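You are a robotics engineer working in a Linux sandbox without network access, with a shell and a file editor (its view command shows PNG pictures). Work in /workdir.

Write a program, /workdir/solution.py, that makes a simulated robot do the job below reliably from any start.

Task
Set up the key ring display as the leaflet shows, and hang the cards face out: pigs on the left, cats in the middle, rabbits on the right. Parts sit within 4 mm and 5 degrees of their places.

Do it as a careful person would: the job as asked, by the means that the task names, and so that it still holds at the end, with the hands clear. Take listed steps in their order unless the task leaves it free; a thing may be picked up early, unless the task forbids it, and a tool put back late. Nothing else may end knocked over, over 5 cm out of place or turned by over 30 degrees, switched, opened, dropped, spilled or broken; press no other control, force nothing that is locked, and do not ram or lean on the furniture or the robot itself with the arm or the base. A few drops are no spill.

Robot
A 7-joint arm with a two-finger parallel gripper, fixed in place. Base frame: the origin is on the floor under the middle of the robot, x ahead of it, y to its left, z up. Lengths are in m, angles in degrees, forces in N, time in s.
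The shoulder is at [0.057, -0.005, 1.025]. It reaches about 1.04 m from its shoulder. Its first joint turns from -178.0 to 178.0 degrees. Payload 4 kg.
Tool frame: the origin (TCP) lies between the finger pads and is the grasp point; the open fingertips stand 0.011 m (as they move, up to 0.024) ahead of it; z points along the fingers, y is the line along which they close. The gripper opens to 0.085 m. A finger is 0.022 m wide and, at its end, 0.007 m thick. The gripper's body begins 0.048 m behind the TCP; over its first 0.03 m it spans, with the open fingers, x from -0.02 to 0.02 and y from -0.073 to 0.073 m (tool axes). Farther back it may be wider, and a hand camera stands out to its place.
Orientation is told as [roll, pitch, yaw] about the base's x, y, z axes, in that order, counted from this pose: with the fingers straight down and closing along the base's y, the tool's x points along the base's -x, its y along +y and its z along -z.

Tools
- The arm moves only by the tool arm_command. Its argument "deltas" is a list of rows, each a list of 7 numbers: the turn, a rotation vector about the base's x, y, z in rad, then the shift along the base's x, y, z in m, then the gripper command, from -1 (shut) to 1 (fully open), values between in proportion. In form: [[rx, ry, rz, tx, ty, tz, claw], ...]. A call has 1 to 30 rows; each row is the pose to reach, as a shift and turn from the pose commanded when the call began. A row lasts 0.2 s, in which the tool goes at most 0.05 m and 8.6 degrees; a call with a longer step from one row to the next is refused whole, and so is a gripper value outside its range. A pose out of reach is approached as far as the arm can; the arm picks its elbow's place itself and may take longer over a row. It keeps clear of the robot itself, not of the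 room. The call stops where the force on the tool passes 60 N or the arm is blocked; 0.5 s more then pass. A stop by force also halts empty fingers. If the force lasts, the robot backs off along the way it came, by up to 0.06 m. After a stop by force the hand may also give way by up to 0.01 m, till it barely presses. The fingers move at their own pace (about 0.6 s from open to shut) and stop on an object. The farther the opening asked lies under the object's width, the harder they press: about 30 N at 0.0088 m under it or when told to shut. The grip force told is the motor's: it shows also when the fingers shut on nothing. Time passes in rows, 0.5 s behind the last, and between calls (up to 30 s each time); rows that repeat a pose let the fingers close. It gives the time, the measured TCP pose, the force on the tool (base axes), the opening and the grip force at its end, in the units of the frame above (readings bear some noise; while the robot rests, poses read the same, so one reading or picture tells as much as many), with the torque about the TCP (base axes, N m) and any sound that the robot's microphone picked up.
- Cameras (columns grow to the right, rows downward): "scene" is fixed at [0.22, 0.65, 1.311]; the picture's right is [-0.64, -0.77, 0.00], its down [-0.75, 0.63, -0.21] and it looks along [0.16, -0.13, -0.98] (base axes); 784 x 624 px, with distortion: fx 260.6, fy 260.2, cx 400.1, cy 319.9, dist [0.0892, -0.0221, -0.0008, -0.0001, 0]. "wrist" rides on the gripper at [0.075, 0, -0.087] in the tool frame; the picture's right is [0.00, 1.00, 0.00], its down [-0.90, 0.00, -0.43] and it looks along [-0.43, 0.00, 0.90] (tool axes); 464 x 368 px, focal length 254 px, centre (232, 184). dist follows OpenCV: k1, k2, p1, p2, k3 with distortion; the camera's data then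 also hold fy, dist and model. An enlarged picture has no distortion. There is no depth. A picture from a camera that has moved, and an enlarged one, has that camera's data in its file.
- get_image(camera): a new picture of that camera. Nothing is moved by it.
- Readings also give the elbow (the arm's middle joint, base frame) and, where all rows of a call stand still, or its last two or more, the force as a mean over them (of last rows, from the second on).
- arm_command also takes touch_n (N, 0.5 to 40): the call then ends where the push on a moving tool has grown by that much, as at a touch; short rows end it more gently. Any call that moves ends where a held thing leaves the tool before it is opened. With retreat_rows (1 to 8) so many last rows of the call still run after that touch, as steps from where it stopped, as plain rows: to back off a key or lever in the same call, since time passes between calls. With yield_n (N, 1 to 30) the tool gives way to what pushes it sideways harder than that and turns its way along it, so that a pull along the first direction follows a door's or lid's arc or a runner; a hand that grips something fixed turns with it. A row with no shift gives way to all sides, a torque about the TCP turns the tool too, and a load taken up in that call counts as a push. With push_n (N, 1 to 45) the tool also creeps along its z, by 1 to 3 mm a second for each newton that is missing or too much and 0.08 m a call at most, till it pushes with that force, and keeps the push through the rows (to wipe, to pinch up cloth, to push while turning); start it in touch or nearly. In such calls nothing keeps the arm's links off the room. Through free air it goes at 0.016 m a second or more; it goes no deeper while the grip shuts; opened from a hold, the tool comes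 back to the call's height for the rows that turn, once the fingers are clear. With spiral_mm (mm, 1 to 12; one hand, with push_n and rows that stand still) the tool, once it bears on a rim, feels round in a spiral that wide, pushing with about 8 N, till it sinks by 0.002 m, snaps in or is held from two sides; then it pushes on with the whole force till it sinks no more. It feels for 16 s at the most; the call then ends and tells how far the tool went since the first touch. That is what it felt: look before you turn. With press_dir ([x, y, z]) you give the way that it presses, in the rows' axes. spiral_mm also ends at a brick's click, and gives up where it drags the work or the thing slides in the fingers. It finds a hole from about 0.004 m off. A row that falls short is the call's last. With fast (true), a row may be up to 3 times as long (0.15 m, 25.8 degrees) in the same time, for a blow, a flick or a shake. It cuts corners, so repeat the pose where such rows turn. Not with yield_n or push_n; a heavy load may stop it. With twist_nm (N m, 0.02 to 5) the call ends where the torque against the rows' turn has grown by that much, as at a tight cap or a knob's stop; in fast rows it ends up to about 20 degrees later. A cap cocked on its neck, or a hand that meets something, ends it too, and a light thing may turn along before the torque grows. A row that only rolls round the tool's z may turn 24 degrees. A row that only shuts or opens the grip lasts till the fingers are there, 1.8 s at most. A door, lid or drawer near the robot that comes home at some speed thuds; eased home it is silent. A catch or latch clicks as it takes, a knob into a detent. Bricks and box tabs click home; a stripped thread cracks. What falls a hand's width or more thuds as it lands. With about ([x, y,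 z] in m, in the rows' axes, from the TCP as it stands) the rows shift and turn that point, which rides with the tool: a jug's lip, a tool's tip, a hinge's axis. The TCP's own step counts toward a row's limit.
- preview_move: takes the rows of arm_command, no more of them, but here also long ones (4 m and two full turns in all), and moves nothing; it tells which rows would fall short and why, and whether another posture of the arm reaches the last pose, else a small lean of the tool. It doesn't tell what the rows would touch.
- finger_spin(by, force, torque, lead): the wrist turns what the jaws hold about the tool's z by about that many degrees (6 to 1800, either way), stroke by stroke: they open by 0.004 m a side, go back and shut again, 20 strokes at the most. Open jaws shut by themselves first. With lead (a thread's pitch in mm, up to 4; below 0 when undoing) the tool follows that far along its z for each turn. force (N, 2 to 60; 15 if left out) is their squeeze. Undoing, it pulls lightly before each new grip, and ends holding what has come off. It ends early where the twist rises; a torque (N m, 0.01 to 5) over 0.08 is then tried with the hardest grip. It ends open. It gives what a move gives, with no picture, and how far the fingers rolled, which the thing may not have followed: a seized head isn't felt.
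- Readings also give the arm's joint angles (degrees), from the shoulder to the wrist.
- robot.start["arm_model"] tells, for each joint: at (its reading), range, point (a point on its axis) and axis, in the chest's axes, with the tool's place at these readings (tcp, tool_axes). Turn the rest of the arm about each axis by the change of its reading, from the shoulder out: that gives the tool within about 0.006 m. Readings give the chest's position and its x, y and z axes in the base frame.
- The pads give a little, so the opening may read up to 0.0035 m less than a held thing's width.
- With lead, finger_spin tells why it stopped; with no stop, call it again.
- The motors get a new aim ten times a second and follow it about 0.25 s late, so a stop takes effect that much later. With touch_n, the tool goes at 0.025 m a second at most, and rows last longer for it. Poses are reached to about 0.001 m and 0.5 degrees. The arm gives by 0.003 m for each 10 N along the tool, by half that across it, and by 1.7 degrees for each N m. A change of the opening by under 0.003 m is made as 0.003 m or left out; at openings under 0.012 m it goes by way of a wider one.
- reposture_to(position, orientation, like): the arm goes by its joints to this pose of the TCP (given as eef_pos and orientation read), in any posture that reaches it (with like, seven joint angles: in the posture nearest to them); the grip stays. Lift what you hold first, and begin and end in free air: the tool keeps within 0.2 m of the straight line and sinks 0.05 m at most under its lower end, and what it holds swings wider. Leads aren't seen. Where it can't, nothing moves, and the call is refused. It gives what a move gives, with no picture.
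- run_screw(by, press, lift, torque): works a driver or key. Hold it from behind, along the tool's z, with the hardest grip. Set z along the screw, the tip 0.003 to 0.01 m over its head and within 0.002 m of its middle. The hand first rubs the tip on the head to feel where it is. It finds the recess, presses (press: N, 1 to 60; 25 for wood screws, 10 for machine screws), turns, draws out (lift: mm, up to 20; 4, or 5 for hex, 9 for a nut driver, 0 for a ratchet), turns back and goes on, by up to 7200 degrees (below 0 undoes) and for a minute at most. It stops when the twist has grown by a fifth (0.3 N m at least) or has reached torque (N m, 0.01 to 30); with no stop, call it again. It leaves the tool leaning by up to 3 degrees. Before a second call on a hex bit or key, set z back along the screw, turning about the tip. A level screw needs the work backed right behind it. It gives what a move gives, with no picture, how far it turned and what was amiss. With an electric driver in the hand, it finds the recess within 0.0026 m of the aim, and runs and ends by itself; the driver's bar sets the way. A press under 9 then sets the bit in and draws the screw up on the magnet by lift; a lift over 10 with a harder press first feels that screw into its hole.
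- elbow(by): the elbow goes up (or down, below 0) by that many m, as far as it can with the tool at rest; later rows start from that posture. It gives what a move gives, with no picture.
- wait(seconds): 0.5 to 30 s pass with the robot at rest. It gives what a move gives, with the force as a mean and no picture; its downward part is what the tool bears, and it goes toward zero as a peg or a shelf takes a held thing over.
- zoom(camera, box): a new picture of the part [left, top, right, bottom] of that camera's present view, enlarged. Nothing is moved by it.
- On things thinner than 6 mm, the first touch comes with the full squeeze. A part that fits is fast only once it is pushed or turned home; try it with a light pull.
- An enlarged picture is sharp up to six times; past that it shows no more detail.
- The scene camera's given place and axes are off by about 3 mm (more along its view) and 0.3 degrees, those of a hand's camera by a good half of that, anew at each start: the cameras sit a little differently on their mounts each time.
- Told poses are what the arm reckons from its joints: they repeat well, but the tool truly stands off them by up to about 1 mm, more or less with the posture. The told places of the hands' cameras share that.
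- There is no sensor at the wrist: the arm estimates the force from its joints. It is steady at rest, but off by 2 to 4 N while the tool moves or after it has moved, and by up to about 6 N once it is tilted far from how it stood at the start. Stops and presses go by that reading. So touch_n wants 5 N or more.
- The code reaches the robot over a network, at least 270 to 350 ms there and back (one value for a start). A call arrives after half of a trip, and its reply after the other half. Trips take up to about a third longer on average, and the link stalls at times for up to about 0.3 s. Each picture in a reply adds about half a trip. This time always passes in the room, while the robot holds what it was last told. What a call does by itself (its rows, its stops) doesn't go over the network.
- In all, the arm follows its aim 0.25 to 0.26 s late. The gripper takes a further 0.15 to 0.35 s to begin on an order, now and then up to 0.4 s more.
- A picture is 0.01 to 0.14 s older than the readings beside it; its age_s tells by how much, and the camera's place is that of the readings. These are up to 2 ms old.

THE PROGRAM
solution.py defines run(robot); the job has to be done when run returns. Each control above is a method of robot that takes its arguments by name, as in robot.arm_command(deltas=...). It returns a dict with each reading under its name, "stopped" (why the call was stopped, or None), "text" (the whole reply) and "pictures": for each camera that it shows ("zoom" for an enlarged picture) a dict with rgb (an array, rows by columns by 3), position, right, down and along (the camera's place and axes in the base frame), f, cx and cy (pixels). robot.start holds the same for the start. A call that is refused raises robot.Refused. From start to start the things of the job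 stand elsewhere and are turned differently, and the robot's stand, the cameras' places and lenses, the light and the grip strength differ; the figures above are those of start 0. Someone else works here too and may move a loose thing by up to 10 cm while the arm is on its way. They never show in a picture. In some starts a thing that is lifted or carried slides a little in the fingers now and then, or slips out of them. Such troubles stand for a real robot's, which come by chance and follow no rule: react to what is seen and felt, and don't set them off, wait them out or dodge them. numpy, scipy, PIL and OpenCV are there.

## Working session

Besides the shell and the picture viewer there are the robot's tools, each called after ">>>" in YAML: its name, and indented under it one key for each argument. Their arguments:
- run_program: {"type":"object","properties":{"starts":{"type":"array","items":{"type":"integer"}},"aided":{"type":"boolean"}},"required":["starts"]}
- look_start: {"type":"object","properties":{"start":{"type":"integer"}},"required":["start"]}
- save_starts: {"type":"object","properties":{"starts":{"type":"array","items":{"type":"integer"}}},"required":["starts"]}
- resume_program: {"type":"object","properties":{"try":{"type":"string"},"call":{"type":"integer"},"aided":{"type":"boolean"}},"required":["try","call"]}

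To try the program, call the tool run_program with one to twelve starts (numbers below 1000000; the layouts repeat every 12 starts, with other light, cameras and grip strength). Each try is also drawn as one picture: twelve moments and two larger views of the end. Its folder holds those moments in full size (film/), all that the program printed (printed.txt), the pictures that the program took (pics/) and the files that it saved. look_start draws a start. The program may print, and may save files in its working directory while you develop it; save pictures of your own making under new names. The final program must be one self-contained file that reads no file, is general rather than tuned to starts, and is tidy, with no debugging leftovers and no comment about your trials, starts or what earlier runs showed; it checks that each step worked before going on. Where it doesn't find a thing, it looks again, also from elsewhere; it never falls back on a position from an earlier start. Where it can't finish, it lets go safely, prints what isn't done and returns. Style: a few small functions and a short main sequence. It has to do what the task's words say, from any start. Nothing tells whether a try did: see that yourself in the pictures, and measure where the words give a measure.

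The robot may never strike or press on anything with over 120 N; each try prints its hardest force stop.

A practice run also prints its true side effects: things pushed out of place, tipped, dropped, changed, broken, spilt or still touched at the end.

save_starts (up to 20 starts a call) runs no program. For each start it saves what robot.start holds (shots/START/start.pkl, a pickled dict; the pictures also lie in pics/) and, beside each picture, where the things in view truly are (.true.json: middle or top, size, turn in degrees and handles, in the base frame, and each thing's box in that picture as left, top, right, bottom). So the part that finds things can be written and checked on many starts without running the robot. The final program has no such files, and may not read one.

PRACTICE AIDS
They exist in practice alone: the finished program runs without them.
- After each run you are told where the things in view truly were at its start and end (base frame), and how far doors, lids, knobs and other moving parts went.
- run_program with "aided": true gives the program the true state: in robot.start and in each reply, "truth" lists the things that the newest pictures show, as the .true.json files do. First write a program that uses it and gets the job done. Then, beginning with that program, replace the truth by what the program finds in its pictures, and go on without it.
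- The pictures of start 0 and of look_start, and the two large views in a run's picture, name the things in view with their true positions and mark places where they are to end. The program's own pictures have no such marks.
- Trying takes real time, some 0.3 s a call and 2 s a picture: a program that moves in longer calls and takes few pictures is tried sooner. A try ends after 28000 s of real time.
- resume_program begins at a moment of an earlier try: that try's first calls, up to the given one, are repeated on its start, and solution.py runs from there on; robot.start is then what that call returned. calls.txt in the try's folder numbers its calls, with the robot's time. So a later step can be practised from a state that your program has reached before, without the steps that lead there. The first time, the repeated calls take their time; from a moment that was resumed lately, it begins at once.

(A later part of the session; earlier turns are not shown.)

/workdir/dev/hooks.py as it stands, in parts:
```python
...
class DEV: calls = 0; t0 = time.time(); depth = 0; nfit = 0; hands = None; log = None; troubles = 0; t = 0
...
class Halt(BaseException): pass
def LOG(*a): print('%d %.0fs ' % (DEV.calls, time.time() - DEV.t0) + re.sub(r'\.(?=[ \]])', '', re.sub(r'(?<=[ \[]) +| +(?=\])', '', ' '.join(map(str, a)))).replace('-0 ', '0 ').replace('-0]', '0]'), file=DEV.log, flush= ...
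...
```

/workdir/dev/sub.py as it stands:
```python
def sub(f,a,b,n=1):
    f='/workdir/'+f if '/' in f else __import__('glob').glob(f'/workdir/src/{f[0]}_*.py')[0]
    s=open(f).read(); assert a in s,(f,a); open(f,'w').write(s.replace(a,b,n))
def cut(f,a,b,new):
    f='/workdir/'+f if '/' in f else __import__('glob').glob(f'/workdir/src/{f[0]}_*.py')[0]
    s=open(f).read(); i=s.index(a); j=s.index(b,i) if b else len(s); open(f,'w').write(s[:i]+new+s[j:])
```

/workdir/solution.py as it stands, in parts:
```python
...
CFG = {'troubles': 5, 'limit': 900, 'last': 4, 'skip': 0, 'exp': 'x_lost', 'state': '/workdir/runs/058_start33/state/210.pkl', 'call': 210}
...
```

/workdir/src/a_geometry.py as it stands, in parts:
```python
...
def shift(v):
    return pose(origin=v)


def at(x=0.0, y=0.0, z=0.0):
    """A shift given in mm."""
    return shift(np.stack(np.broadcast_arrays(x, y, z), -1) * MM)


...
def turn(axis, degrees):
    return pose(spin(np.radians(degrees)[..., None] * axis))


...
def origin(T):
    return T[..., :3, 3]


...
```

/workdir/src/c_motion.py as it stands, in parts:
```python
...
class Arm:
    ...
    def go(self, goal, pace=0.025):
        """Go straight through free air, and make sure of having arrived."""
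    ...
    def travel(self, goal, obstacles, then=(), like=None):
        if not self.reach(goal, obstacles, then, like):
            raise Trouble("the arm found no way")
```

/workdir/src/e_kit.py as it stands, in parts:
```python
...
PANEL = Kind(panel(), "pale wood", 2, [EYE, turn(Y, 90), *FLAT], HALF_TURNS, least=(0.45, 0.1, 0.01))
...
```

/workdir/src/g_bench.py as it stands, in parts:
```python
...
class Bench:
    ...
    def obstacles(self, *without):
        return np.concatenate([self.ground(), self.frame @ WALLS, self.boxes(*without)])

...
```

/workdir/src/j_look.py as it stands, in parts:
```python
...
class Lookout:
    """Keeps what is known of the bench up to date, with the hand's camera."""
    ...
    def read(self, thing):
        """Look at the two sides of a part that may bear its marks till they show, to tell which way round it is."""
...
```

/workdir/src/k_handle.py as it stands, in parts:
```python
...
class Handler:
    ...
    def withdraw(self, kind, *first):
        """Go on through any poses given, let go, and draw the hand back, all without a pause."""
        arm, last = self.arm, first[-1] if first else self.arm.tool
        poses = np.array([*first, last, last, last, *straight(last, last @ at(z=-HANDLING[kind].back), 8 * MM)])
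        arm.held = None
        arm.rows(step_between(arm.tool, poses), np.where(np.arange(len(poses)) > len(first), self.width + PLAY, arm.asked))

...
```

```bash
cd /workdir; cat dev/x_lost.py; cat dev/hooks.py; cat dev/build.py
```

```text
_r0 = _run
def _run(robot):
    _lo2 = Lookout.look_over
    def first(self):
        Lookout.look_over = _lo2; self.bench.things = [t for t in self.bench.things if t.pose[2, 3] < 0.83 or t in self.bench.placed.values()]; _lo2(self)
    Lookout.look_over = first
    _r0(robot)

# ======== dev hooks
import re, os, pickle, time, traceback, sys
np.set_printoptions(linewidth=250, suppress=True, precision=2)
NAMED = {q.shape.name: q for q in KINDS}
class DEV: calls = 0; t0 = time.time(); depth = 0; nfit = 0; hands = None; log = None; troubles = 0; t = 0
CH = np.random.default_rng(int(re.sub(r'\D', '', os.path.basename(os.getcwd())) or 0)); PLAN = {k: CH.integers(n) for k, n in dict(post=4, anel=3, ader=2, nial=2, peg=5, card=6).items()}
class Halt(BaseException): pass
def LOG(*a): print('%d %.0fs ' % (DEV.calls, time.time() - DEV.t0) + re.sub(r'\.(?=[ \]])', '', re.sub(r'(?<=[ \[]) +| +(?=\])', '', ' '.join(map(str, a)))).replace('-0 ', '0 ').replace('-0]', '0]'), file=DEV.log, flush=True)
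def bf(T):
    L = inv(DEV.hands.bench.frame) @ T if DEV.hands else T
    return '%s x%s z%s' % ((origin(L) / MM).round().astype(int), L[:3, 0].round(1), L[:3, 2].round(1))
def overlay(v, s, T):
    im = np.ascontiguousarray(np.uint8(np.clip(v.rgb, 0, 255))[..., ::-1])
    m = apply(T, s.edges[:, 0]); e = s.edges[:, 1] @ T[:3, :3].T; e = unit(e) * np.minimum(norm(e, axis=1), 0.006)[:, None]
    ok = showing(s, apply(inv(T), v.eye[None]))[0] & v.sees(s, T, s.edges[:, 0])
    for a, b in zip(v.pixels(m - e / 4)[ok], v.pixels(m + e / 4)[ok]):
        if abs(a).max() < 5000: cv2.line(im, tuple(np.int32(a * 16)), tuple(np.int32(b * 16)), (255, 0, 0) if 'blue' not in s.name else (0, 0, 255), 1, cv2.LINE_AA, 4)
    return im
WORDS = {'pink card': 'pig', 'yellow card': 'cat', 'blue card': 'rabbit', 'peg': 'wooden peg', 'panel': 'peg panel', 'post': 'post', 'plinth': 'plinth', 'header': 'header', 'finial': 'finial'}
def err(kind, T, axes):
    c = [np.array(t['centre']) for t in getattr(DEV, 'truth', None) or [] if WORDS.get(kind.shape.name, '?') in t['name'] and 'centre' in t]
    mid = origin(T @ (at(z=-3.4) if kind is FINIAL else at(y=-6.3) if kind in CARDS else EYE))
    return 'ERR %s' % ((min((mid - q for q in c), key=norm) @ DEV.hands.bench.frame[:3, :3]) / MM).round(1) if c else ''
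def FITLOG(kind, start, best, views, shares, ok, axes):
    if kind is None: return LOG(start)
    if views and views[0].size[0] > 500: return
    DEV.nfit += 1; d = (step_between(start, best).reshape(2, 3) @ axes)
    LOG('fit#%d' % DEV.nfit, kind.shape.name, shares[:2], np.degrees(d[0]).round(1), (d[1] / MM).round(1), err(kind, best, axes))
    if views and views[0].size[0] < 500:
        cv2.imwrite('fits/%d.jpg' % DEV.nfit, np.hstack([overlay(v, kind.shape, best) for v in views]))
        pickle.dump((kind.shape.name, start, best, axes, [(cv2.imencode('.png', v.raw)[1], v.camera, v.f, v.centre, v.white, v.scr) for v in views]), open('fits/%d.pkl' % DEV.nfit, 'wb'))
_vi, _vs = View.__init__, View.screen
def vi(self, rgb, camera, f, centre, white, hand=NO_BOXES): self.scr = NO_BOXES; self.hand = hand; _vi(self, rgb, camera, f, centre, white, hand); self.raw, self.white = np.uint8(rgb), white
def vs(self, boxes, afresh=True): self.scr = np.concatenate([self.hand, boxes]) if afresh else np.concatenate([self.scr, boxes]); _vs(self, boxes, afresh)
View.__init__, View.screen = vi, vs
class Proxy:
    def __init__(self, robot): self.r, self.start, self.Refused = robot, robot.start, robot.Refused
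    def __getattr__(self, name):
        def call(**k):
            arm = DEV.hands and DEV.hands.arm
            if CFG.get('chaos') and arm and arm.held and getattr(DEV, 'fuse', None) is not None and name in ('reposture_to', 'arm_command'):
                DEV.fuse -= 1 if name == 'reposture_to' else 0.3
                if DEV.fuse < 0 or DEV.place:
                    DEV.fuse = None
                    if name == 'reposture_to':
                        with suppress(Trouble): arm.reposture(arm.joints + CH.uniform(0.15, 0.9) * (np.array(k['like']) - arm.joints))
                    if arm.held:
                        LOG('CHAOS drop', brief(arm.held)); asked = arm.asked; arm.fingers(min(arm.width + 0.012, OPEN)); arm.fingers(asked)
                    raise Slipped('chaos')
            DEV.calls += 1
            try: r = getattr(self.r, name)(**k)
            except self.Refused as e: DEV.calls -= 1; LOG('REFUSED', name, str(e)[:150]); raise
            if r.get('stopped') or ('touch_n' in k and norm(r['force'])>4.5) or 'thud' in r['text']:
                LOG(name, len(k.get('deltas', [])), 'F', np.round(r['force'], 1), 'w%.1f' % (r['width'] / MM), 'STOP ' + str(r['stopped'])[8:44] if r.get('stopped') else '', 'THUD' * ('thud' in r['text']))
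            if name not in ('zoom', 'get_image'):
                print(DEV.calls, name[:3], len(k.get('deltas', [])), 'dt%.1f' % (r['t'] - DEV.t), (np.array(k['deltas'][-1][3:6]) / MM).round(1) if 'deltas' in k else '', (np.array(r['eef_pos']) / MM).round(1), np.round(r['orientation'], 1), 'q', np.round(r['joint angles']).astype(int), 'F', np.round(r['force'], 1), 'w%.1f' % (r['width'] / MM), r['stopped'] or '', file=DEV.log2, flush=True)
                if CFG.get('film', 0) and DEV.calls >= CFG['film']: self.r.get_image(camera='wrist')
            DEV.t = r.get('t', DEV.t); DEV.truth = r.get('truth')
            if DEV.calls >= CFG.get('until', 1e9): raise Halt('until')
            if time.time() - DEV.t0 > CFG.get('limit', 3000): raise Halt('time')
            return r
        return call
def pegs():
    if not getattr(DEV, 'truth', None): return
    T = DEV.hands.arm.robot.r.get_image(camera='scene')['truth']; DEV.calls += 1
    P = [t for t in T if 'plinth' in t['name']][0]; R = turn(Z, P['yaw'])[:3, :3]
    rows = sorted(((t['centre'][2] > 0.9, ((np.array(t['centre']) - P['centre']) @ R / MM).round(1), t.get('tilt')) for t in T if 'wooden peg' in t['name'] and t['centre'][2] > 0.82), key=lambda r: (r[0], r[1][0]))
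    LOG('PEGS', *['%s %s' % (r[1][1:], r[2]) for r in rows])
def save(tag):
    h = DEV.hands; b = h.bench; ix = b.things.index
    st = dict(things=[(t.kind.shape.name, t.pose, t.doubtful) for t in b.things], placed={STEPS.index(s): ix(t) for s, t in b.placed.items() if t in b.things}, frame=b.frame,
              cam={k: v for k, v in vars(h.camera).items() if k != 'arm'}, held=ix(h.arm.held) if h.arm.held else None, hold=h.arm.hold, asked=h.arm.asked, width=h.width, tag=tag,
              joints=h.arm.joints, tool=h.arm.tool, armwidth=h.arm.width)
    pickle.dump(st, open('state/%d.pkl' % DEV.calls, 'wb'))
def restore(st, arm):
    e = Lookout.__new__(Lookout); e.arm, e.surveys = arm, 1; e.camera = HandCamera.__new__(HandCamera); vars(e.camera).update(st['cam'], arm=arm)
    e.bench = b = Bench(st['frame']); b.things = [Thing(NAMED[n], *P) for n, *P in st['things']]; b.placed = {STEPS[s]: b.things[t] for s, t in st['placed'].items()}
    arm.gripped = arm.width; arm.asked, arm.hold, arm.held = st['asked'], st['hold'], None if st['held'] is None else b.things[st['held']]
    return e
def brief(a):
    if isinstance(a, Thing): return a.kind.shape.name + bf(a.pose)
    if isinstance(a, Place): return ('step%d ' % STEPS.index(a.drawn or a) if (a.drawn or a) in STEPS else 'slot ' if a.mouths else 'rest ') + a.kind.shape.name + (bf(a.pose) if a not in STEPS else '')
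    if isinstance(a, Grip): return 'grip%.0f@%s z%s x%s' % (a.width / MM, (origin(a.pose @ shift(Z * fingertip(a.width))) / MM).round().astype(int), a.pose[:3, 2].round(1), a.pose[:3, 0].round(1))
    if isinstance(a, np.ndarray) and a.shape == (3,): return str((a / MM).round(1))
    return ''
def traced(owner, name, saves=False, result=False):
    f = getattr(owner, name) if owner else globals()[name]
    def g(*a, **k):
        if name == 'carry_out' and STEPS.index(a[1]) > 8: pegs()
        if saves: save(name)
        if name == 'carry_out' and STEPS.index(a[1]) > CFG.get('last', 99): raise Halt('last step')
        if not result: LOG(name, *map(brief, a))
        DEV.depth += 1
        if name in ('insert', 'grasp'): DEV.place = a[1] if name == 'insert' else None
        try: r = f(*a, **k)
        finally: DEV.depth -= 1
        if name == 'grasp' and r and CFG.get('chaos') and a[2].width < 0.08:
            key = a[1].kind.shape.name[-4:]; DEV.fuse = None
            if key in PLAN:
                PLAN[key] -= 1
                if PLAN[key] < 0: DEV.fuse = CH.uniform(0.1, 1.6); PLAN[key] = CH.integers(2, 9) if key in ('card', 'peg') else 99
        if result: LOG(name, a[2] / MM if name == 'insert' else '', '->', r, 'w%.1f g%.0f' % (DEV.hands.arm.width / MM, DEV.hands.arm.reply['gripper_force']) if name == 'grasp' else '')
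        return r
    setattr(owner, name, g) if owner else globals().update({name: g})
for n in ('carry_out', 'put', 'pick'): traced(Handler, n, True)
_wd = Handler.withdraw
def wd(self, kind, *first):
    if self.arm.held and getattr(DEV, 'place', None): LOG('release left %.1f' % (self.short_of(DEV.place) / MM))
    _wd(self, kind, *first)
Handler.withdraw = wd
for n in ('park', 'free', 'reseat', 'set_down', 'shove', 'scoop'): traced(Handler, n)
for n in ('grasp', 'insert'): traced(Handler, n, result=True)
for n in ('inspect', 'read', 'rummage'): traced(Lookout, n)
_ex = Lookout.examine
def ex(self, thing):
    was = brief(thing); r = _ex(self, thing); LOG('examine', was, '->', brief(thing) if r else 'GONE', err(thing.kind, thing.pose, None)); return r
Lookout.examine = ex
traced(None, 'set_plinth', True); traced(None, 'drag')
_lo, _hi, _li, _bo, _run = Lookout.look_over, Handler.__init__, Lookout.__init__, back_off, run
def lo(self):
    if CFG.pop('skip', 0): return
    len(self.bench.placed) > 8 and pegs(); LOG('look_over'); _lo(self); save('looked'); LOG('missing', [k.shape.name for k in self.bench.missing()], 'undone', [STEPS.index(s) for s in undone(self.bench)])
def hi(self, *a):
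    _hi(self, *a); DEV.hands = self
    if 'state' in CFG: self.width = CFG['st']['width']
def li(self, arm):
    if 'state' in CFG: CFG['st'] = pickle.load(open(CFG['state'], 'rb')); vars(self).update(vars(restore(CFG['st'], arm)))
    else: _li(self, arm)
def back_off(*a):
    LOG('TROUBLE', repr(sys.exc_info()[1]), [f.name for f in traceback.extract_tb(sys.exc_info()[2]) if f.name != 'g'][1:]); DEV.troubles += 1; save('trouble')
    if DEV.troubles > CFG.get('troubles', 99): raise Halt('troubles')
    _bo(*a)
Lookout.look_over, Handler.__init__, Lookout.__init__ = lo, hi, li
def run(robot):
    DEV.log, DEV.log2 = open('log.txt', 'w'), open('moves.txt', 'w'); os.makedirs('fits', exist_ok=True); os.makedirs('state', exist_ok=True); DEV.t0 = time.time(); DEV.calls = CFG.get('call', 0)
    import cProfile; prof = cProfile.Profile(time.process_time)
    if CFG.get('prof') and os.getcwd().endswith(str(CFG['prof'])): prof.enable()
    try: _run(Proxy(robot))
    except Halt as e: print('halt', e)
    except Exception: LOG(traceback.format_exc()); print(traceback.format_exc()[-300:])
    prof.disable(); CFG.get('prof') and prof.dump_stats('prof')
    LOG('END t', DEV.t); print('calls', DEV.calls, 'real', round(time.time() - DEV.t0), 'cpu', round(time.process_time()), 'troubles', DEV.troubles)
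"""python dev/build.py [final] [key=value ..]   from=RUNDIR:CALL resumes"""
import sys,glob,re
src=''.join(open(f).read() for f in sorted(glob.glob('/workdir/src/*.py')))
if 'final' in sys.argv: src=re.sub(r'\n *FITLOG\(.*','',src)
else:
    cfg={a.split('=')[0]:a.split('=')[1] for a in sys.argv[1:]}; cfg={k:int(v) if v.lstrip('-').isdigit() else v for k,v in cfg.items()}
    if 'from' in cfg:
        r,c=cfg.pop('from').split(':'); cfg.update(state=glob.glob(f'/workdir/runs/{r}*/state/{c}.pkl')[0]); cfg.setdefault('call',int(c)); cfg.setdefault('skip',1)
    src+='\nCFG = %r\n'%cfg+open('/workdir/dev/hooks.py').read()
    if 'exp' in cfg: src+=open(f'/workdir/dev/{cfg["exp"]}.py').read()
compile(src,'solution.py','exec'); open('/workdir/solution.py','w').write(src)
```

```bash
cd /workdir; cat > dev/x_ph.py <<'E'

_r0 = _run
def _run(robot):
    _lo2 = Lookout.look_over
    def first(self):
        Lookout.look_over = _lo2; b = self.bench; b.things = [t for t in b.things if not (t.kind is PANEL and origin(inv(b.frame) @ t.pose)[0] > 0.2)]; _lo2(self)
    Lookout.look_over = first
    _r0(robot)
E
python dev/build.py from=059_start33:314 exp=x_ph last=3 troubles=4 limit=900; sed -n '312,316p' runs/059_start33/calls.txt | cut -c1-100
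```

```text
312 775.3 s zoom
313 781.4 s reposture_to
314 781.8 s zoom
315 787.7 s reposture_to
316 789.9 s reposture_to
```

>>> resume_program:
  try: "059_start33"
  call: 314
  aided: true

```text
start 33: the program ran to its end; ended at 1435 s after 229 calls; force stops 1, the hardest at 68 N; side effects: none; picture: runs/060_start33/film.png
truly, at the start (base frame, m): display plinth middle [0.262, 0.524, 0.764], turned -161.0 degrees; grooved post middle [-0.046, 0.659, 0.764], turned -48.0 degrees; grooved post middle [0.001, 0.705, 0.764], turned -48.0 degrees; peg panel middle [0.133, 0.841, 0.797], turned -45.0 degrees; dark wooden peg middle [0.349, 0.348, 0.78], turned -45.0 degrees; pig key ring card middle [0.618, 0.462, 0.744], turned 114.0 degrees; dark wooden peg middle [0.388, 0.309, 0.78], turned -45.0 degrees; cat key ring card middle [0.583, 0.344, 0.792], turned -45.0 degrees; dark wooden peg middle [0.426, 0.27, 0.78], turned -45.0 degrees; rabbit key ring card middle [0.476, 0.54, 0.756], turned 62.0 degrees; peg panel middle [0.094, 0.803, 0.797], turned -45.0 degrees; dark wooden peg middle [0.311, 0.31, 0.78], turned -45.0 degrees; pig key ring card middle [0.533, 0.295, 0.792], turned -45.0 degrees; dark wooden peg middle [0.349, 0.271, 0.78], turned -45.0 degrees; cat key ring card middle [0.421, 0.409, 0.792], turned -45.0 degrees; dark wooden peg middle [0.388, 0.232, 0.78], turned -45.0 degrees
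truly, at the end (base frame, m): display plinth middle [0.123, 0.77, 0.764], turned -40.0 degrees; grooved post middle [0.215, 0.708, 0.866], turned 140.0 degrees; grooved post middle [0.047, 0.85, 0.866], turned -40.0 degrees; peg panel middle [-0.028, 1.008, 0.793], turned -41.0 degrees; dark wooden peg middle [0.328, 0.362, 0.78], turned -42.0 degrees; pig key ring card middle [0.618, 0.462, 0.744], turned 114.0 degrees; dark wooden peg middle [0.368, 0.326, 0.78], turned -42.0 degrees; cat key ring card middle [0.583, 0.344, 0.792], turned -45.0 degrees; dark wooden peg middle [0.409, 0.289, 0.78], turned -42.0 degrees; rabbit key ring card middle [0.476, 0.54, 0.756], turned 62.0 degrees; peg panel middle [0.101, 0.62, 0.77], turned 163.0 degrees; dark wooden peg middle [0.292, 0.322, 0.78], turned -42.0 degrees; pig key ring card middle [0.533, 0.295, 0.792], turned -45.0 degrees; cat key ring card middle [0.421, 0.409, 0.792], turned -45.0 degrees; rabbit key ring card middle [0.477, 0.352, 0.792], turned -45.0 degrees; green header sign middle [-0.1, 0.924, 0.777], turned -41.0 degrees
Trouble: the panel is not where it was thought to be
Trouble: the arm met something on its way
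Trouble: the panel can't be reached
Trouble: the panel has gone astray
Trouble: the panel can't be reached
halt troubles
calls 543 real 410 cpu 104 troubles 5
```

```bash
cd /workdir; cut -c1-170 runs/060_start33/log.txt | head -70
```

```text
314 0s carry_out step3 panel
314 0s read panel[-194 -120 8] x[0.9 0.4 0] z[0.4 -0.9 0]
316 3s fit#1 panel [0.23 0] [0 0.1 0.1] [-0.9 0 -0.1] ERR [42.7 -122.9 -26.6]
316 3s fit#2 panel [0.21 0.02] [0 -0.1 1.2] [0.3 -3.4 0.1] ERR [46 -124.5 -26.4]
316 3s fit#3 panel [0.16 0.3] [-1.3 -2.2 -14.2] [33.5 47.3 -5.9] ERR [35 -65.6 -31.6]
316 4s fit#4 panel [0.17 0.83] [-3.6 8.4 23] [56.7 90.6 -8.3] ERR [25.6 -16.4 -32]
316 4s TROUBLE Trouble('the panel is not where it was thought to be') ['carry_out', 'bring', 'read', 'sight', 'refit', 'track']
316 4s look_over
338 30s fit#5 plinth [0.22 0.02] [0.2 -0.1 0.3] [-0.4 0.7 0] ERR [250.6 -38.3 -1.1]
338 30s fit#6 plinth [0.26 0.04] [1.5 1.2 0.4] [-3.5 2.5 1.6] ERR [247.2 -39.2 0.5]
338 30s fit#7 plinth [0.29 0.04] [2.2 1.8 1.4] [-2 4.3 0.2] ERR [246.4 -38.1 -0.4]
338 30s fit#8 plinth [0.32 0.06] [3 0 -2.4] [4.7 25.5 -4.1] ERR [238.2 -13.6 -3.7]
340 32s fit#9 plinth [0.18 0] [-0.4 0.4 0.3] [-0.4 -1.2 0.4] ERR [252 -39.6 -0.8]
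340 32s fit#10 plinth [0.25 0.04] [1.2 1.2 0.4] [-2.6 4.3 3.7] ERR [246.5 -37.2 2.5]
340 33s fit#11 plinth [0.24 0.07] [-0.7 1.2 -1.7] [-5.7 10.8 4.3] ERR [240.8 -37.2 2.3]
340 33s fit#12 plinth [0.29 0.04] [-6.1 -1.7 -1.7] [1.6 41.5 13.4] ERR [223.1 -7.2 12.8]
342 35s fit#13 plinth [0.25 0] [0.2 -0.2 -0.1] [-0.1 -0.4 -0.2] ERR [251.6 -38.8 -1.4]
342 35s fit#14 plinth [0.29 0.05] [-0.2 1.3 -2.3] [8 0.1 3] ERR [257 -32.7 1.9]
342 35s fit#15 plinth [0.36 0.12] [2.6 1.5 -3.3] [7.5 22.9 3.6] ERR [239.8 -18.6 1.5]
342 35s fit#16 plinth [0.46 0.22] [-3.9 0.4 -1.3] [7.7 53.3 4.2] ERR [217.3 4.6 -1.2]
343 36s fit#17 post [0.49 1] [-0.3 0.1 2] [-0.3 -1.9 0.6] ERR [-0.2 -0.3 -1.5]
343 36s fit#18 post [0.6 1] [-0.4 0.1 7] [-0.2 -1.5 0.6] ERR [-0.4 0.1 -1.5]
343 36s fit#19 post [0.6 1] [2.2 0.1 8.8] [0 -2.8 0.5] ERR [-0.5 0.2 -1.4]
343 36s fit#20 post [0.59 1] [-4 0.1 5.8] [1.7 -10.1 -0.4] ERR [-0.9 0.5 -1.7]
348 78s fit#21 panel [0.84 0.87] [-28.8 -38.9 173.4] [-0.1 -0.1 -0.2] ERR [-0.1 0.1 -0.5]
348 79s fit#22 panel [0.84 0.86] [-28.9 -38.7 173.4] [-0.1 -0.1 -0.1] ERR [-0.1 0.1 -0.5]
348 79s examine panel[-238 2 34] x[0.5 0.9 0.2] z[0.9 -0.4 -0.2] -> panel[-238 2 33] x[-0.5 -0.9 -0.2] z[-0.9 0.4 0.2] ERR [-0.1 0.1 -0.5]
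348 79s rummage 
359 95s fit#23 post [0.57 0.91] [68.5 -59.2 0.2] [0.2 -0.2 0.3] ERR [86.4 -46.8 -103.4]
359 95s fit#24 post [0.55 0.89] [0.2 -0.7 -0.7] [-0.9 1.2 -0.8] ERR [-38.4 -48.9 -115.6]
359 96s fit#25 post [0.43 0.9] [0.4 -0.3 0.1] [1.2 -0.6 -0.7] ERR [-19.4 -47.8 -113.4]
359 96s examine post[-385 17 19] x[0.1 -1 0] z[1 0.1 0] -> GONE ERR [-21.7 -57.2 -97.5]
372 123s reposture_to 0 F [-2.3 0.3 -2.3] w85.3 STOP e on the tool passed its limit at 68 
372 123s TROUBLE Trouble('the arm met something on its way') ['lo', 'look_over', 'rummage', 'gather', 'ex', 'examine', 'visit', '<genexpr>', 'reach', '<genexpr>', 'repost
372 123s look_over
395 146s fit#26 plinth [0.82 0.82] [-0.3 0 -0.3] [-1 -0.2 -0.2] ERR [-0.1 -1.2 -1]
396 147s fit#27 post [0.8 0] [-0.4 -0.1 -0.2] [0.3 -1.4 0.4] ERR [1 -0.8 -1.1]
396 153s missing [] undone [3, 4, 5, 6, 7, 8, 9, 10, 11, 12, 13, 14, 15, 16, 17, 18, 19]
396 153s carry_out step3 panel
396 153s read panel[-238 2 33] x[-0.5 -0.9 -0.2] z[-0.9 0.4 0.2]
398 158s fit#28 panel [0.97 0.85] [-0.8 0 -0.1] [-0.5 -0.6 0.1] ERR [-0.1 -0.7 -0.4]
398 158s free step3 panel[-254 83 70] x[1 0.1 0] z[0 0 1]
398 159s shove panel[-526 130 45] x[1 0.1 0] z[0 0 1]
398 159s shove panel[-238 2 34] x[-0.5 -0.9 -0.2] z[-0.9 0.4 0.1]
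401 165s arm_command 19 F [0.3 -0.2 -1.1] w0.0 STOP in row 19: the force on the tool cha 
402 167s arm_command 4 F [0.5 0.3 -1.9] w0.0 STOP in row 3: the force on the tool chan 
408 181s fit#29 panel [0.41 0.97] [0.6 -0.2 -0.2] [0.5 -0.1 1.2] ERR [2.3 3.3 -11]
408 181s fit#30 panel [0.75 1] [25.7 44.7 -172.3] [-0.6 -0.2 0.4] ERR [0.4 -0.4 0.4]
408 181s examine panel[-183 -49 34] x[-0.5 -0.9 -0.2] z[-0.9 0.4 0.1] -> panel[-238 1 34] x[-0.5 -0.9 -0.2] z[-0.9 0.4 0.2] ERR [0.4 -0.4 0.4]
408 181s read panel[-238 1 34] x[-0.5 -0.9 -0.2] z[-0.9 0.4 0.2]
410 183s fit#31 panel [0.69 1] [-2.1 -0.1 -0.3] [0.7 0.2 -1.3] ERR [0.7 0.3 -0.8]
410 183s fit#32 panel [0.69 1] [-2.1 -0.1 -0.3] [0.7 0.2 -1.2] ERR [0.7 0.3 -0.8]
410 183s fit#33 panel [0.68 1] [-2.9 -0.4 0.1] [0.9 0.7 -0.2] ERR [0.7 0.4 -1]
410 183s fit#34 panel [0.68 1] [-0.5 4.3 -0.1] [8.5 5.6 -5.8] ERR [0.7 0.4 -0.9]
410 184s free step3 panel[-254 83 70] x[1 0.1 0] z[0 0 1]
410 184s shove panel[-526 130 45] x[1 0.1 0] z[0 0 1]
410 184s shove panel[-238 2 33] x[-0.5 -0.9 -0.2] z[-0.9 0.4 0.2]
414 189s arm_command 19 F [-1 0.1 -1.6] w0.0 STOP in row 17: the force on the tool cha 
415 191s arm_command 6 F [-1.4 0.2 -1.2] w0.0 STOP in row 4: the force on the tool chan 
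422 206s fit#35 panel [0.34 1] [-1.5 -2.2 179.8] [0.8 0 -0.9] ERR [1 1.5 -8.5]
422 207s fit#36 panel [0.8 1] [0.7 0.7 0.3] [0.2 0.3 -0.3] ERR [0.1 -0.4 -0.7]
422 207s examine panel[-158 -54 33] x[-0.5 -0.9 -0.2] z[-0.9 0.4 0.2] -> panel[-223 -8 31] x[-0.5 -0.8 -0.2] z[-0.9 0.5 0.2] ERR [0.1 -0.4 -0.7]
422 207s read panel[-223 -8 31] x[-0.5 -0.8 -0.2] z[-0.9 0.5 0.2]
424 210s fit#37 panel [0.96 1] [-1.7 0 -0.3] [0.3 -0.1 -0.2] ERR [0.4 -0.3 -0.9]
424 210s free step3 panel[-254 83 70] x[1 0.1 0] z[0 0 1]
424 211s shove panel[-526 130 45] x[1 0.1 0] z[0 0 1]
424 211s shove panel[-223 -8 31] x[-0.5 -0.8 -0.2] z[-0.9 0.5 0.1]
428 217s arm_command 19 F [-0.2 -0.6 -0.9] w0.0 STOP in row 18: the force on the tool cha 
429 218s arm_command 5 F [-0.9 -1.5 -1.8] w0.0 STOP in row 4: the force on the tool chan 
439 237s fit#38 panel [0.74 1] [-0.2 1.3 0.1] [1.1 -0.5 0.7] ERR [0.4 -0.9 -1.4]
```

View /workdir/runs/060_start33/film.png

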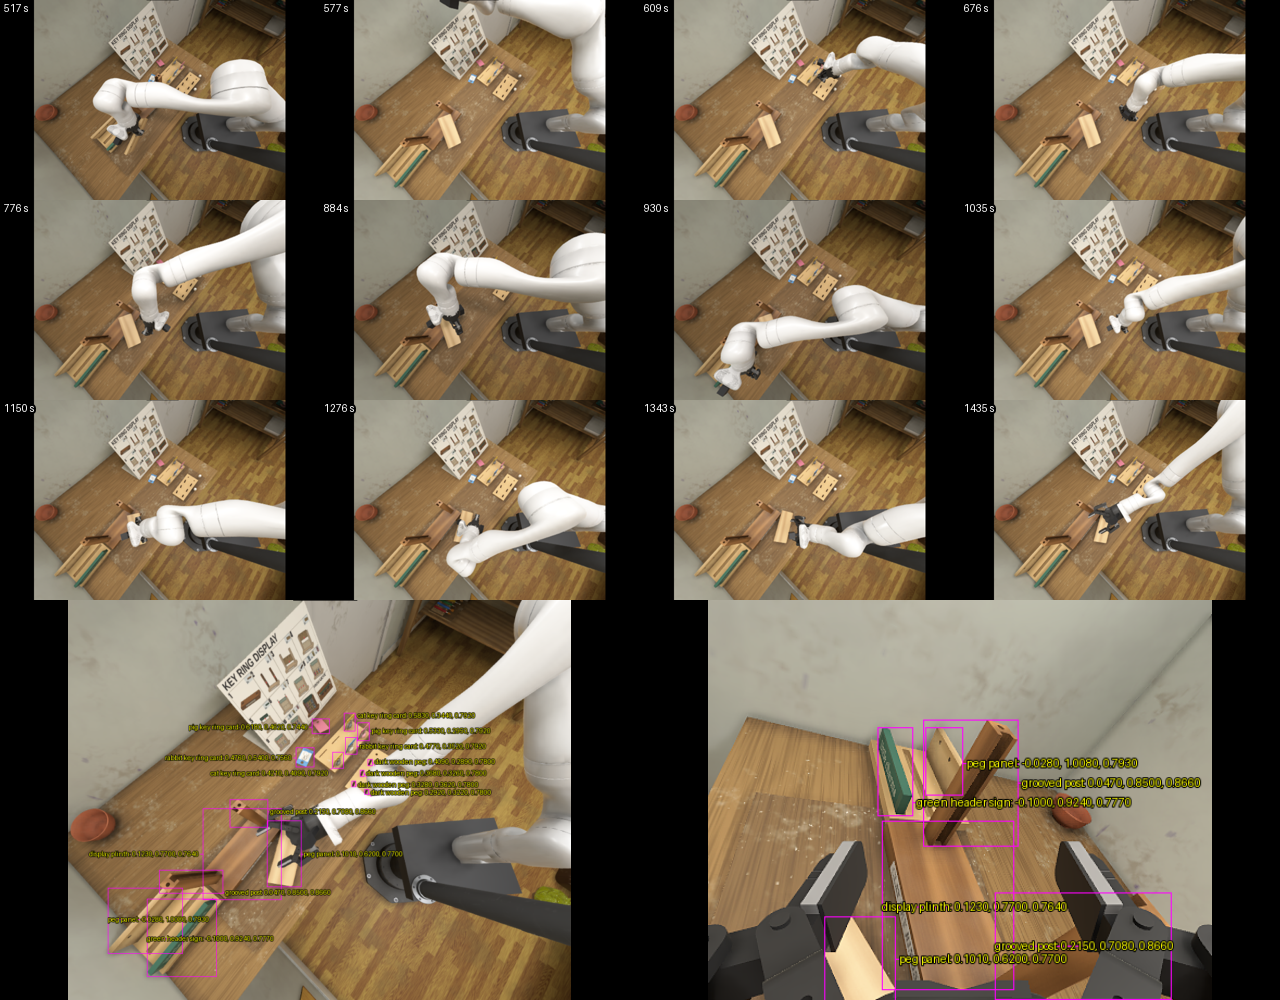

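```bash
cd /workdir; grep -n "put step3\|put step4\|pick panel" runs/058_start15/log.txt | cut -c1-120; cat > dev/x_flat.py <<'E'

_r0 = _run
def _run(robot):
    _lo2 = Lookout.look_over
    def first(self):
        Lookout.look_over = _lo2; b = self.bench; arm = self.arm; t = arm.held
        T = b.frame @ at(-270, -60, 40) @ turn(Z, 5) @ turn(X, CFG.get('lean', 35))
        if origin(T @ inv(arm.hold))[2] < 0.8: LOG('low')
        tool = T @ inv(arm.hold); arm.travel(shift(0.06 * Z) @ tool, self.obstacles()); arm.go(shift(0.003 * Z) @ tool); DEV.hands.width = 0.07; DEV.hands.withdraw(PANEL); b.things.remove(t)
        CFG.pop('skip', 0); _lo2(self)
    Lookout.look_over = first
    _r0(robot)
E
```

```text
83:157 365s pick panel[-296 73 48] x[1 0 0] z[0 0 1] grip15@[27 0 23] z[-0.5 0 -0.9] x[-0.9 0 0.5] 
95:180 438s pick panel[-25 -131 42] x[-1 0 0] z[0 0 1] grip15@[-17 0 22] z[-0.3 0 -0.9] x[-0.9 0 0.3] 
100:190 454s put step3 panel[-2 20 71] x[1 0 0] z[0 0 1] 
113:215 520s pick panel[-297 129 48] x[1 0 0] z[0 0 1] grip15@[26 0 23] z[-0.6 0 -0.8] x[-0.8 0 0.6] 
120:228 540s put step4 panel[-2 20 155] x[1 0 0] z[0 0 1] 
```

```bash
cd /workdir; python dev/build.py from=058_start15:190 skip=0 exp=x_flat last=3 troubles=4 limit=900
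```

```text
(no output)
```

>>> resume_program:
  try: "058_start15"
  call: 190
  aided: true

```text
start 15: the program ran to its end; ended at 667 s after 100 calls; force stops 0; side effects: none; picture: runs/061_start15/film.png
truly, at the start (base frame, m): display plinth middle [0.225, 0.602, 0.764], turned -129.0 degrees; grooved post middle [-0.015, 0.682, 0.764], turned -155.0 degrees; grooved post middle [0.032, 0.726, 0.764], turned -155.0 degrees; peg panel middle [0.167, 0.86, 0.797], turned -47.0 degrees; dark wooden peg middle [0.373, 0.363, 0.78], turned -47.0 degrees; pig key ring card middle [0.551, 0.412, 0.792], turned -47.0 degrees; dark wooden peg middle [0.41, 0.323, 0.78], turned -47.0 degrees; cat key ring card middle [0.616, 0.309, 0.76], turned -149.0 degrees; dark wooden peg middle [0.448, 0.283, 0.78], turned -47.0 degrees; rabbit key ring card middle [0.496, 0.47, 0.792], turned -47.0 degrees; peg panel middle [0.127, 0.822, 0.797], turned -47.0 degrees; dark wooden peg middle [0.333, 0.326, 0.78], turned -47.0 degrees; pig key ring card middle [0.559, 0.203, 0.754], turned -57.0 degrees; dark wooden peg middle [0.371, 0.286, 0.78], turned -47.0 degrees; cat key ring card middle [0.451, 0.401, 0.761], turned 144.0 degrees; dark wooden peg middle [0.409, 0.246, 0.78], turned -47.0 degrees
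truly, at the end (base frame, m): display plinth middle [0.28, 0.564, 0.764], turned -48.0 degrees; grooved post middle [0.216, 0.653, 0.866], turned -48.0 degrees; grooved post middle [0.363, 0.491, 0.866], turned 132.0 degrees; peg panel middle [0.29, 0.572, 0.821], turned -48.0 degrees; dark wooden peg middle [0.373, 0.363, 0.78], turned -47.0 degrees; pig key ring card middle [0.551, 0.412, 0.792], turned -47.0 degrees; dark wooden peg middle [0.41, 0.323, 0.78], turned -47.0 degrees; cat key ring card middle [0.616, 0.309, 0.76], turned -149.0 degrees; dark wooden peg middle [0.448, 0.283, 0.78], turned -47.0 degrees; rabbit key ring card middle [0.496, 0.47, 0.792], turned -47.0 degrees; peg panel middle [0.034, 0.697, 0.756], turned -41.0 degrees; dark wooden peg middle [0.333, 0.326, 0.78], turned -47.0 degrees; pig key ring card middle [0.559, 0.203, 0.754], turned -57.0 degrees; dark wooden peg middle [0.371, 0.286, 0.78], turned -47.0 degrees; cat key ring card middle [0.45, 0.401, 0.761], turned 144.0 degrees; dark wooden peg middle [0.409, 0.246, 0.78], turned -47.0 degrees
halt last step
calls 290 real 171 cpu 28 troubles 0
```

```bash
cd /workdir; cut -c1-150 runs/061_start15/log.txt | head -90
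```

```text
195 14s look_over
217 34s fit#1 plinth [0.87 0.94] [-0.1 -0.1 0.3] [-0.5 0.2 1] ERR [1.1 -0.3 -0.1]
218 35s fit#2 post [0.88 0.51] [-0.1 -0.3 0.4] [0.3 0 0.1] ERR [1.2 0.1 0.3]
222 40s fit#3 plinth [0.87 1] [0.2 -0.1 0.1] [0.6 -0.4 -0.7] ERR [1.6 -0.3 -0.6]
223 41s fit#4 post [0.83 1] [-0.3 0 0.2] [-0.1 -0.5 0] ERR [0.9 -1.4 -0.4]
229 62s fit#5 panel [0.87 0.97] [-117.3 -136.2 4.7] [0.1 0.2 -0.6] ERR [0.7 -0.4 -0.6]
229 62s fit#6 panel [0.87 0.97] [-0.1 -0.7 -0.2] [0.1 -0.1 0.6] ERR [0.7 -0.4 -0.6]
229 62s examine panel[-267 -82 7] x[1 0.1 0] z[0.1 -1 0.1] -> panel[-268 -81 7] x[1 0.1 0] z[0.1 -1 0] ERR [0.7 -0.4 -0.6]
229 62s missing [] undone [3, 4, 5, 6, 7, 8, 9, 10, 11, 12, 13, 14, 15, 16, 17, 18, 19]
229 62s carry_out step3 panel
229 62s read panel[-268 -81 7] x[1 0.1 0] z[0.1 -1 0]
231 67s fit#7 panel [0.98 0.95] [0 0 0] [-0.2 -0.1 0.7] ERR [0.6 -0.6 0.1]
231 68s pick panel[-296 129 48] x[1 0 0] z[0 0 1] grip15@[80 0 18] z[-0.7 0 -0.7] x[0.7 0 -0.7] 
236 75s fit#8 panel [0.95 1] [0 -0.1 -0.1] [-0.6 -0.6 -0.6] ERR [-0.1 0.2 -0.5]
238 76s fit#9 panel [0.86 1] [0 -0.2 0] [0.4 -0.3 0.2] ERR [0.4 0.3 -0.3]
241 79s grasp -> True w15.2 g32
243 82s fit#10 panel [0.74 1] [0 0.2 0.1] [-0.2 0 0.7] ERR [-0.2 -0.1 0.1]
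243 82s fit#11 panel [0.75 1] [0 0.2 0.1] [-0.2 0 0.6] ERR [-0.2 -0.1 0.1]
243 82s fit#12 panel [0.74 1] [0 1.4 0] [-1.7 -0.1 2.6] ERR [-4 0 0]
243 82s fit#13 panel [0.77 0.15] [1.5 5.5 -0.2] [-8.5 0.5 5.2] ERR [-1.7 -0.5 5]
243 83s put rest panel[0 -130 42] x[1 0 0] z[0 0 1] 
248 104s fit#14 panel [0.71 0.85] [0 0 -0.1] [-0.2 0 0.7] ERR [-1.2 -0.2 -0.1]
248 104s fit#15 panel [0.71 0.85] [0 0 -0.1] [-0.2 0 0.8] ERR [-1.3 -0.2 -0.1]
248 104s fit#16 panel [0.74 0.28] [0 -2.8 0] [-5.5 0 5.4] ERR [-2.9 -0.3 2.7]
248 104s fit#17 panel [0.79 0.26] [0.8 -2.7 2.2] [-11.9 0.1 8.1] ERR [-0.4 -0.5 7.6]
250 108s arm_command 7 F [1.5 -2.1 1.2] w14.8 STOP in row 7: the force on the tool chan 
250 108s release left -0.3
251 110s insert 0.0 -> True 
251 110s inspect panel[0 -130 42] x[1 0 0] z[0 0 1] 
255 115s fit#18 panel [0.77 1] [-0.1 0.4 0.4] [1.3 -1.3 0.3] ERR [0.4 -0.6 0.1]
255 115s fit#19 panel [0.86 1] [0.7 -1 -0.2] [3 -0.1 -0.1] ERR [0.7 1.5 -0.3]
255 115s pick panel[2 -128 42] x[1 0 0] z[0 0 1] grip15@[-17 0 22] z[-0.3 0 -0.9] x[-0.9 0 0.3] 
259 119s fit#20 panel [0.97 1] [0.1 0 0.1] [-0.8 -1 0.1] ERR [0.9 0.2 -0.2]
261 120s fit#21 panel [0.97 0.85] [0.1 0.1 0] [-0.1 0 0.1] ERR [0.8 0.1 -0.1]
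264 124s grasp -> True w14.8 g26
266 126s fit#22 panel [0.91 0.63] [0 0 -0.1] [0 0 0.2] ERR [1.2 -0.5 -0.3]
266 126s put step3 panel[-1 20 72] x[1 0 0] z[0 0 1] 
269 131s fit#23 panel [0.87 0.5] [0 -0.1 0] [0.1 0 0] ERR [0.4 0.1 0.1]
270 132s fit#24 plinth [0.95 1] [-0.1 -0.1 -0.1] [0 0.9 -0.5] ERR [1 0 -0.8]
274 135s fit#25 post [0.79 0.5] [0 0.1 -0.3] [0.1 -0.3 0.2] ERR [0 -0.2 -0.6]
274 136s fit#26 post [0.81 0.5] [-0.1 -0.3 -0.3] [0.9 -0.4 0.2] ERR [0.7 0.3 -0.6]
280 142s fit#27 panel [0.89 0.36] [0 0 0] [-0.1 0 -0.1] ERR [0.8 -0.6 0.3]
283 146s fit#28 panel [0.87 0.63] [0 -0.1 0] [0.1 0 0.2] ERR [1.1 0.1 -0.5]
287 167s arm_command 3 F [-1.1 -2.1 4.2] w14.8 
287 167s release left 0.5
288 170s insert 0.0 -> True 
289 171s fit#29 plinth [0.93 1] [0.2 0.1 0] [0.1 -0.1 -0.4] ERR [1.1 0 -1.2]
290 171s fit#30 panel [0.94 0.75] [0 0 0.2] [0.1 0.1 0.8] ERR [0.4 -0.2 -0.4]
290 171s END t 666.2
```

```bash
cd /workdir; ls runs/061_start15/state; python dev/build.py from=061_start15:290 last=4 troubles=4 limit=900
```

```text
229.pkl
231.pkl
243.pkl
255.pkl
266.pkl
290.pkl
```

>>> resume_program:
  try: "061_start15"
  call: 290
  aided: true

```text
start 15: the program ran to its end; ended at 876 s after 100 calls; force stops 0; side effects: none; picture: runs/062_start15/film.png
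truly, at the start (base frame, m): display plinth middle [0.225, 0.602, 0.764], turned -129.0 degrees; grooved post middle [-0.015, 0.682, 0.764], turned -155.0 degrees; grooved post middle [0.032, 0.726, 0.764], turned -155.0 degrees; peg panel middle [0.167, 0.86, 0.797], turned -47.0 degrees; dark wooden peg middle [0.373, 0.363, 0.78], turned -47.0 degrees; pig key ring card middle [0.551, 0.412, 0.792], turned -47.0 degrees; dark wooden peg middle [0.41, 0.323, 0.78], turned -47.0 degrees; cat key ring card middle [0.616, 0.309, 0.76], turned -149.0 degrees; dark wooden peg middle [0.448, 0.283, 0.78], turned -47.0 degrees; rabbit key ring card middle [0.496, 0.47, 0.792], turned -47.0 degrees; peg panel middle [0.127, 0.822, 0.797], turned -47.0 degrees; dark wooden peg middle [0.333, 0.326, 0.78], turned -47.0 degrees; pig key ring card middle [0.559, 0.203, 0.754], turned -57.0 degrees; dark wooden peg middle [0.371, 0.286, 0.78], turned -47.0 degrees; cat key ring card middle [0.451, 0.401, 0.761], turned 144.0 degrees; dark wooden peg middle [0.409, 0.246, 0.78], turned -47.0 degrees
truly, at the end (base frame, m): display plinth middle [0.28, 0.564, 0.764], turned -48.0 degrees; grooved post middle [0.216, 0.653, 0.866], turned -48.0 degrees; grooved post middle [0.363, 0.491, 0.866], turned 132.0 degrees; peg panel middle [0.29, 0.572, 0.821], turned -48.0 degrees; dark wooden peg middle [0.373, 0.363, 0.78], turned -47.0 degrees; pig key ring card middle [0.551, 0.412, 0.792], turned -47.0 degrees; dark wooden peg middle [0.41, 0.323, 0.78], turned -47.0 degrees; cat key ring card middle [0.616, 0.309, 0.76], turned -149.0 degrees; dark wooden peg middle [0.448, 0.283, 0.78], turned -47.0 degrees; rabbit key ring card middle [0.496, 0.47, 0.792], turned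 -47.0 degrees; peg panel middle [0.29, 0.572, 0.905], turned -48.0 degrees; dark wooden peg middle [0.333, 0.326, 0.78], turned -47.0 degrees; pig key ring card middle [0.559, 0.202, 0.754], turned -57.0 degrees; dark wooden peg middle [0.371, 0.286, 0.78], turned -47.0 degrees; cat key ring card middle [0.45, 0.401, 0.761], turned 144.0 degrees; dark wooden peg middle [0.409, 0.246, 0.78], turned -47.0 degrees
halt last step
calls 390 real 143 cpu 16 troubles 0
```

```bash
cd /workdir; cut -c1-150 runs/062_start15/log.txt | head -100
```

```text
290 0s carry_out step4 panel
290 0s read panel[-268 -81 7] x[1 0.1 0] z[0.1 -1 0]
295 6s fit#1 panel [0.73 1] [-0.2 0.2 0] [0.2 0.4 0.4] ERR [0.4 -0.2 0.6]
295 6s fit#2 panel [0.73 1] [-0.2 0.2 0] [0.2 0.5 0.4] ERR [0.4 -0.2 0.6]
295 6s fit#3 panel [0.82 1] [-2.2 2.6 -0.5] [-1.4 0.9 -1.3] ERR [-0.2 -0.8 -1]
295 6s fit#4 panel [0.8 1] [-2.4 -7.6 -1.7] [8 6.3 0.7] ERR [0 -0.6 -0.5]
295 7s pick panel[-268 -81 8] x[1 0.1 0] z[0.1 -1 0] grip84@[0 3 0] z[-0.7 -0.7 0] x[-0.7 0.7 0] 
299 13s fit#5 panel [0.97 0.82] [0.2 0.2 0] [0 -0.8 -1.1] ERR [1 -0.8 -0.5]
301 15s fit#6 panel [0.93 0.82] [0.3 0.3 0] [0 0 -0.1] ERR [1 -0.8 -0.6]
302 15s scoop 
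306 22s grasp -> True w84.0 g27
308 24s fit#7 panel [0.95 0.81] [0 0.1 -0.1] [1.4 -0.3 0.7] ERR [0.6 -0.2 -1.2]
308 25s put slot panel[-241 129 109] x[0 0 1] z[1 0 0] 
313 33s fit#8 panel [0.88 0] [0 -0.2 0] [0.4 -0.1 0.2] ERR [0.8 2 -0.8]
318 37s fit#9 rack [0.77 0.77] [-0.6 0.5 0] [0 -0.3 -0.1] 
318 37s fit#10 rack [0.77 0.77] [-0.6 0.6 0] [0 -0.3 -0.1] 
318 37s fit#11 rack [0.8 0.77] [-0.8 1.5 0.4] [-2.3 -0.3 1] 
318 37s fit#12 rack [0.8 0.81] [-3 2.1 0.7] [2.4 -3.9 1.6] 
320 39s fit#13 panel [0.94 0] [0 0 0] [0.1 0 0] ERR [1.1 2 -0.6]
324 44s release left 0.7
325 47s insert 0.0 -> True 
326 47s fit#14 panel [0.92 0] [0 -0.1 0.7] [0.1 0.4 1.4] ERR [1.1 1.9 0.5]
326 47s read panel[-241 129 110] x[0 0 1] z[1 0 0]
328 50s fit#15 panel [0.8 1] [0.1 -0.2 2.6] [1.5 2.8 -0.5] ERR [0.1 4.9 0]
328 50s pick panel[-242 132 109] x[0 0 1] z[1 0.1 0] grip15@[28 0 22] z[-0.3 0 -0.9] x[-0.9 0 0.3] 
335 58s fit#16 panel [0.12 0] [0 0 -0.2] [-1.1 0.8 -0.3] ERR [-1.3 4.6 -0.3]
335 58s fit#17 panel [0.88 0] [0.1 0 -2.9] [-4.3 -2.3 -0.1] ERR [-1.2 0.2 -0.2]
337 59s fit#18 panel [0.86 0] [0.1 0 0.1] [0.5 -0.5 -0.2] ERR [-0.5 0.2 -0.3]
340 63s grasp -> True w15.2 g32
342 65s fit#19 panel [0.91 0] [0 0.1 0.1] [0 0.1 0] ERR [-0.4 0.7 -0.3]
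342 66s put rest panel[-25 -130 42] x[1 0 0] z[0 0 1] 
349 87s fit#20 panel [0.86 0.65] [0 0.1 -0.1] [0 -0.1 -0.6] ERR [0.5 0.4 -0.7]
351 90s arm_command 6 F [-1.6 -1.2 1.8] w14.8 STOP in row 6: the force on the tool chan 
351 90s release left -0.4
352 92s insert 0.0 -> True 
352 92s inspect panel[-25 -130 42] x[1 0 0] z[0 0 1] 
354 94s fit#21 panel [0.79 1] [0.2 -0.3 0.1] [0.3 0.1 0] ERR [0.6 0.5 -0.2]
354 95s fit#22 panel [0.84 1] [0.6 -0.6 0] [0.4 0.4 0.1] ERR [0.5 0.7 0]
354 95s read panel[-25 -129 42] x[1 0 0] z[0 0 1]
356 97s fit#23 panel [0.88 0.87] [0.6 -1 -0.4] [0.4 0.5 0] ERR [0.4 1.4 0]
356 97s pick panel[-25 -129 42] x[1 0 0] z[0 0 1] grip15@[13 0 22] z[-0.3 0 -0.9] x[-0.9 0 0.3] 
360 101s fit#24 panel [0.98 1] [0 0 0.2] [-1.4 -1 0.4] ERR [0.1 -0.3 0.4]
362 102s fit#25 panel [0.97 0.86] [0 0 0] [0 0 0] ERR [0.1 -0.3 0.5]
365 105s grasp -> True w14.8 g26
367 108s fit#26 panel [0.87 0.64] [0 0 0.1] [0.1 0 0.7] ERR [-0.5 -0.2 -0.3]
367 108s put step4 panel[-2 20 155] x[1 0 0] z[0 0 1] 
370 112s fit#27 panel [0.91 0.64] [0 0 0] [0.1 0 0.4] ERR [0 -0.2 -0.5]
371 113s fit#28 plinth [0.98 1] [0 0 -0.1] [-0.3 0.3 -0.2] ERR [0.8 -0.1 -1.4]
375 117s fit#29 post [0.75 0.5] [0 -0.2 0.3] [0.2 -0.8 -0.1] ERR [0.5 -0.5 -1.5]
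375 117s fit#30 post [0.74 0.5] [0 -0.2 0.1] [0.2 -0.9 -0.1] ERR [0.6 -0.5 -1.5]
375 117s fit#31 post [0.75 0.5] [0.6 0.9 1] [-0.8 -0.2 -0.2] ERR [0.6 -0.5 -1.6]
375 117s fit#32 post [0.76 0.5] [0.1 -1.6 -0.7] [-0.4 -1.9 -1.2] ERR [0.6 -0.5 -1.5]
379 122s fit#33 post [0.76 0] [0.1 0 0] [0.2 0 0] ERR [1.2 0.1 -1.4]
379 122s fit#34 post [0.61 1] [0.2 0.4 0.1] [1 -1.5 0.3] ERR [2.9 -0.4 -1.1]
379 122s fit#35 post [0.64 1] [1.8 0.5 -0.2] [-0.3 -0.4 -0.2] ERR [0.9 0.1 -1.6]
379 122s fit#36 post [0.64 1] [-1.4 -0.3 4.9] [1.7 2.5 2.5] ERR [0.6 0.2 -1.5]
381 124s fit#37 panel [0.83 0.64] [0 0 0] [0 0 0] ERR [0.3 -0.4 -0.6]
384 129s fit#38 panel [0.87 0.64] [0 0 0.1] [0 0 0.1] ERR [0.2 -0.4 -1.1]
387 140s release left 0.8
388 142s insert 0.0 -> True 
389 143s fit#39 plinth [0.9 0.95] [0.1 0.1 0.2] [0.4 -0.3 0.4] ERR [1.4 -0.1 -1]
390 143s fit#40 panel [0.96 0.92] [0 0 0.1] [0 0 0.5] ERR [0.9 -0.3 -0.5]
390 143s END t 875.1
```

```bash
cd /workdir; cat > tmp/e1.py <<'E'
exec(open('/workdir/dev/sub.py').read())
sub('dev/hooks.py',"""    if DEV.troubles > CFG.get('troubles', 99): raise Halt('troubles')
""","""    n = len(DEV.hands.bench.placed); DEV.same = getattr(DEV, 'same', 0) + 1 if n == getattr(DEV, 'n', -1) else 1; DEV.n = n
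    if DEV.troubles > CFG.get('troubles', 99) or DEV.same > CFG.get('same', 5): raise Halt('troubles')
""")
E
python tmp/e1.py; python dev/build.py chaos=1 troubles=18 limit=4500
```

```text
(no output)
```

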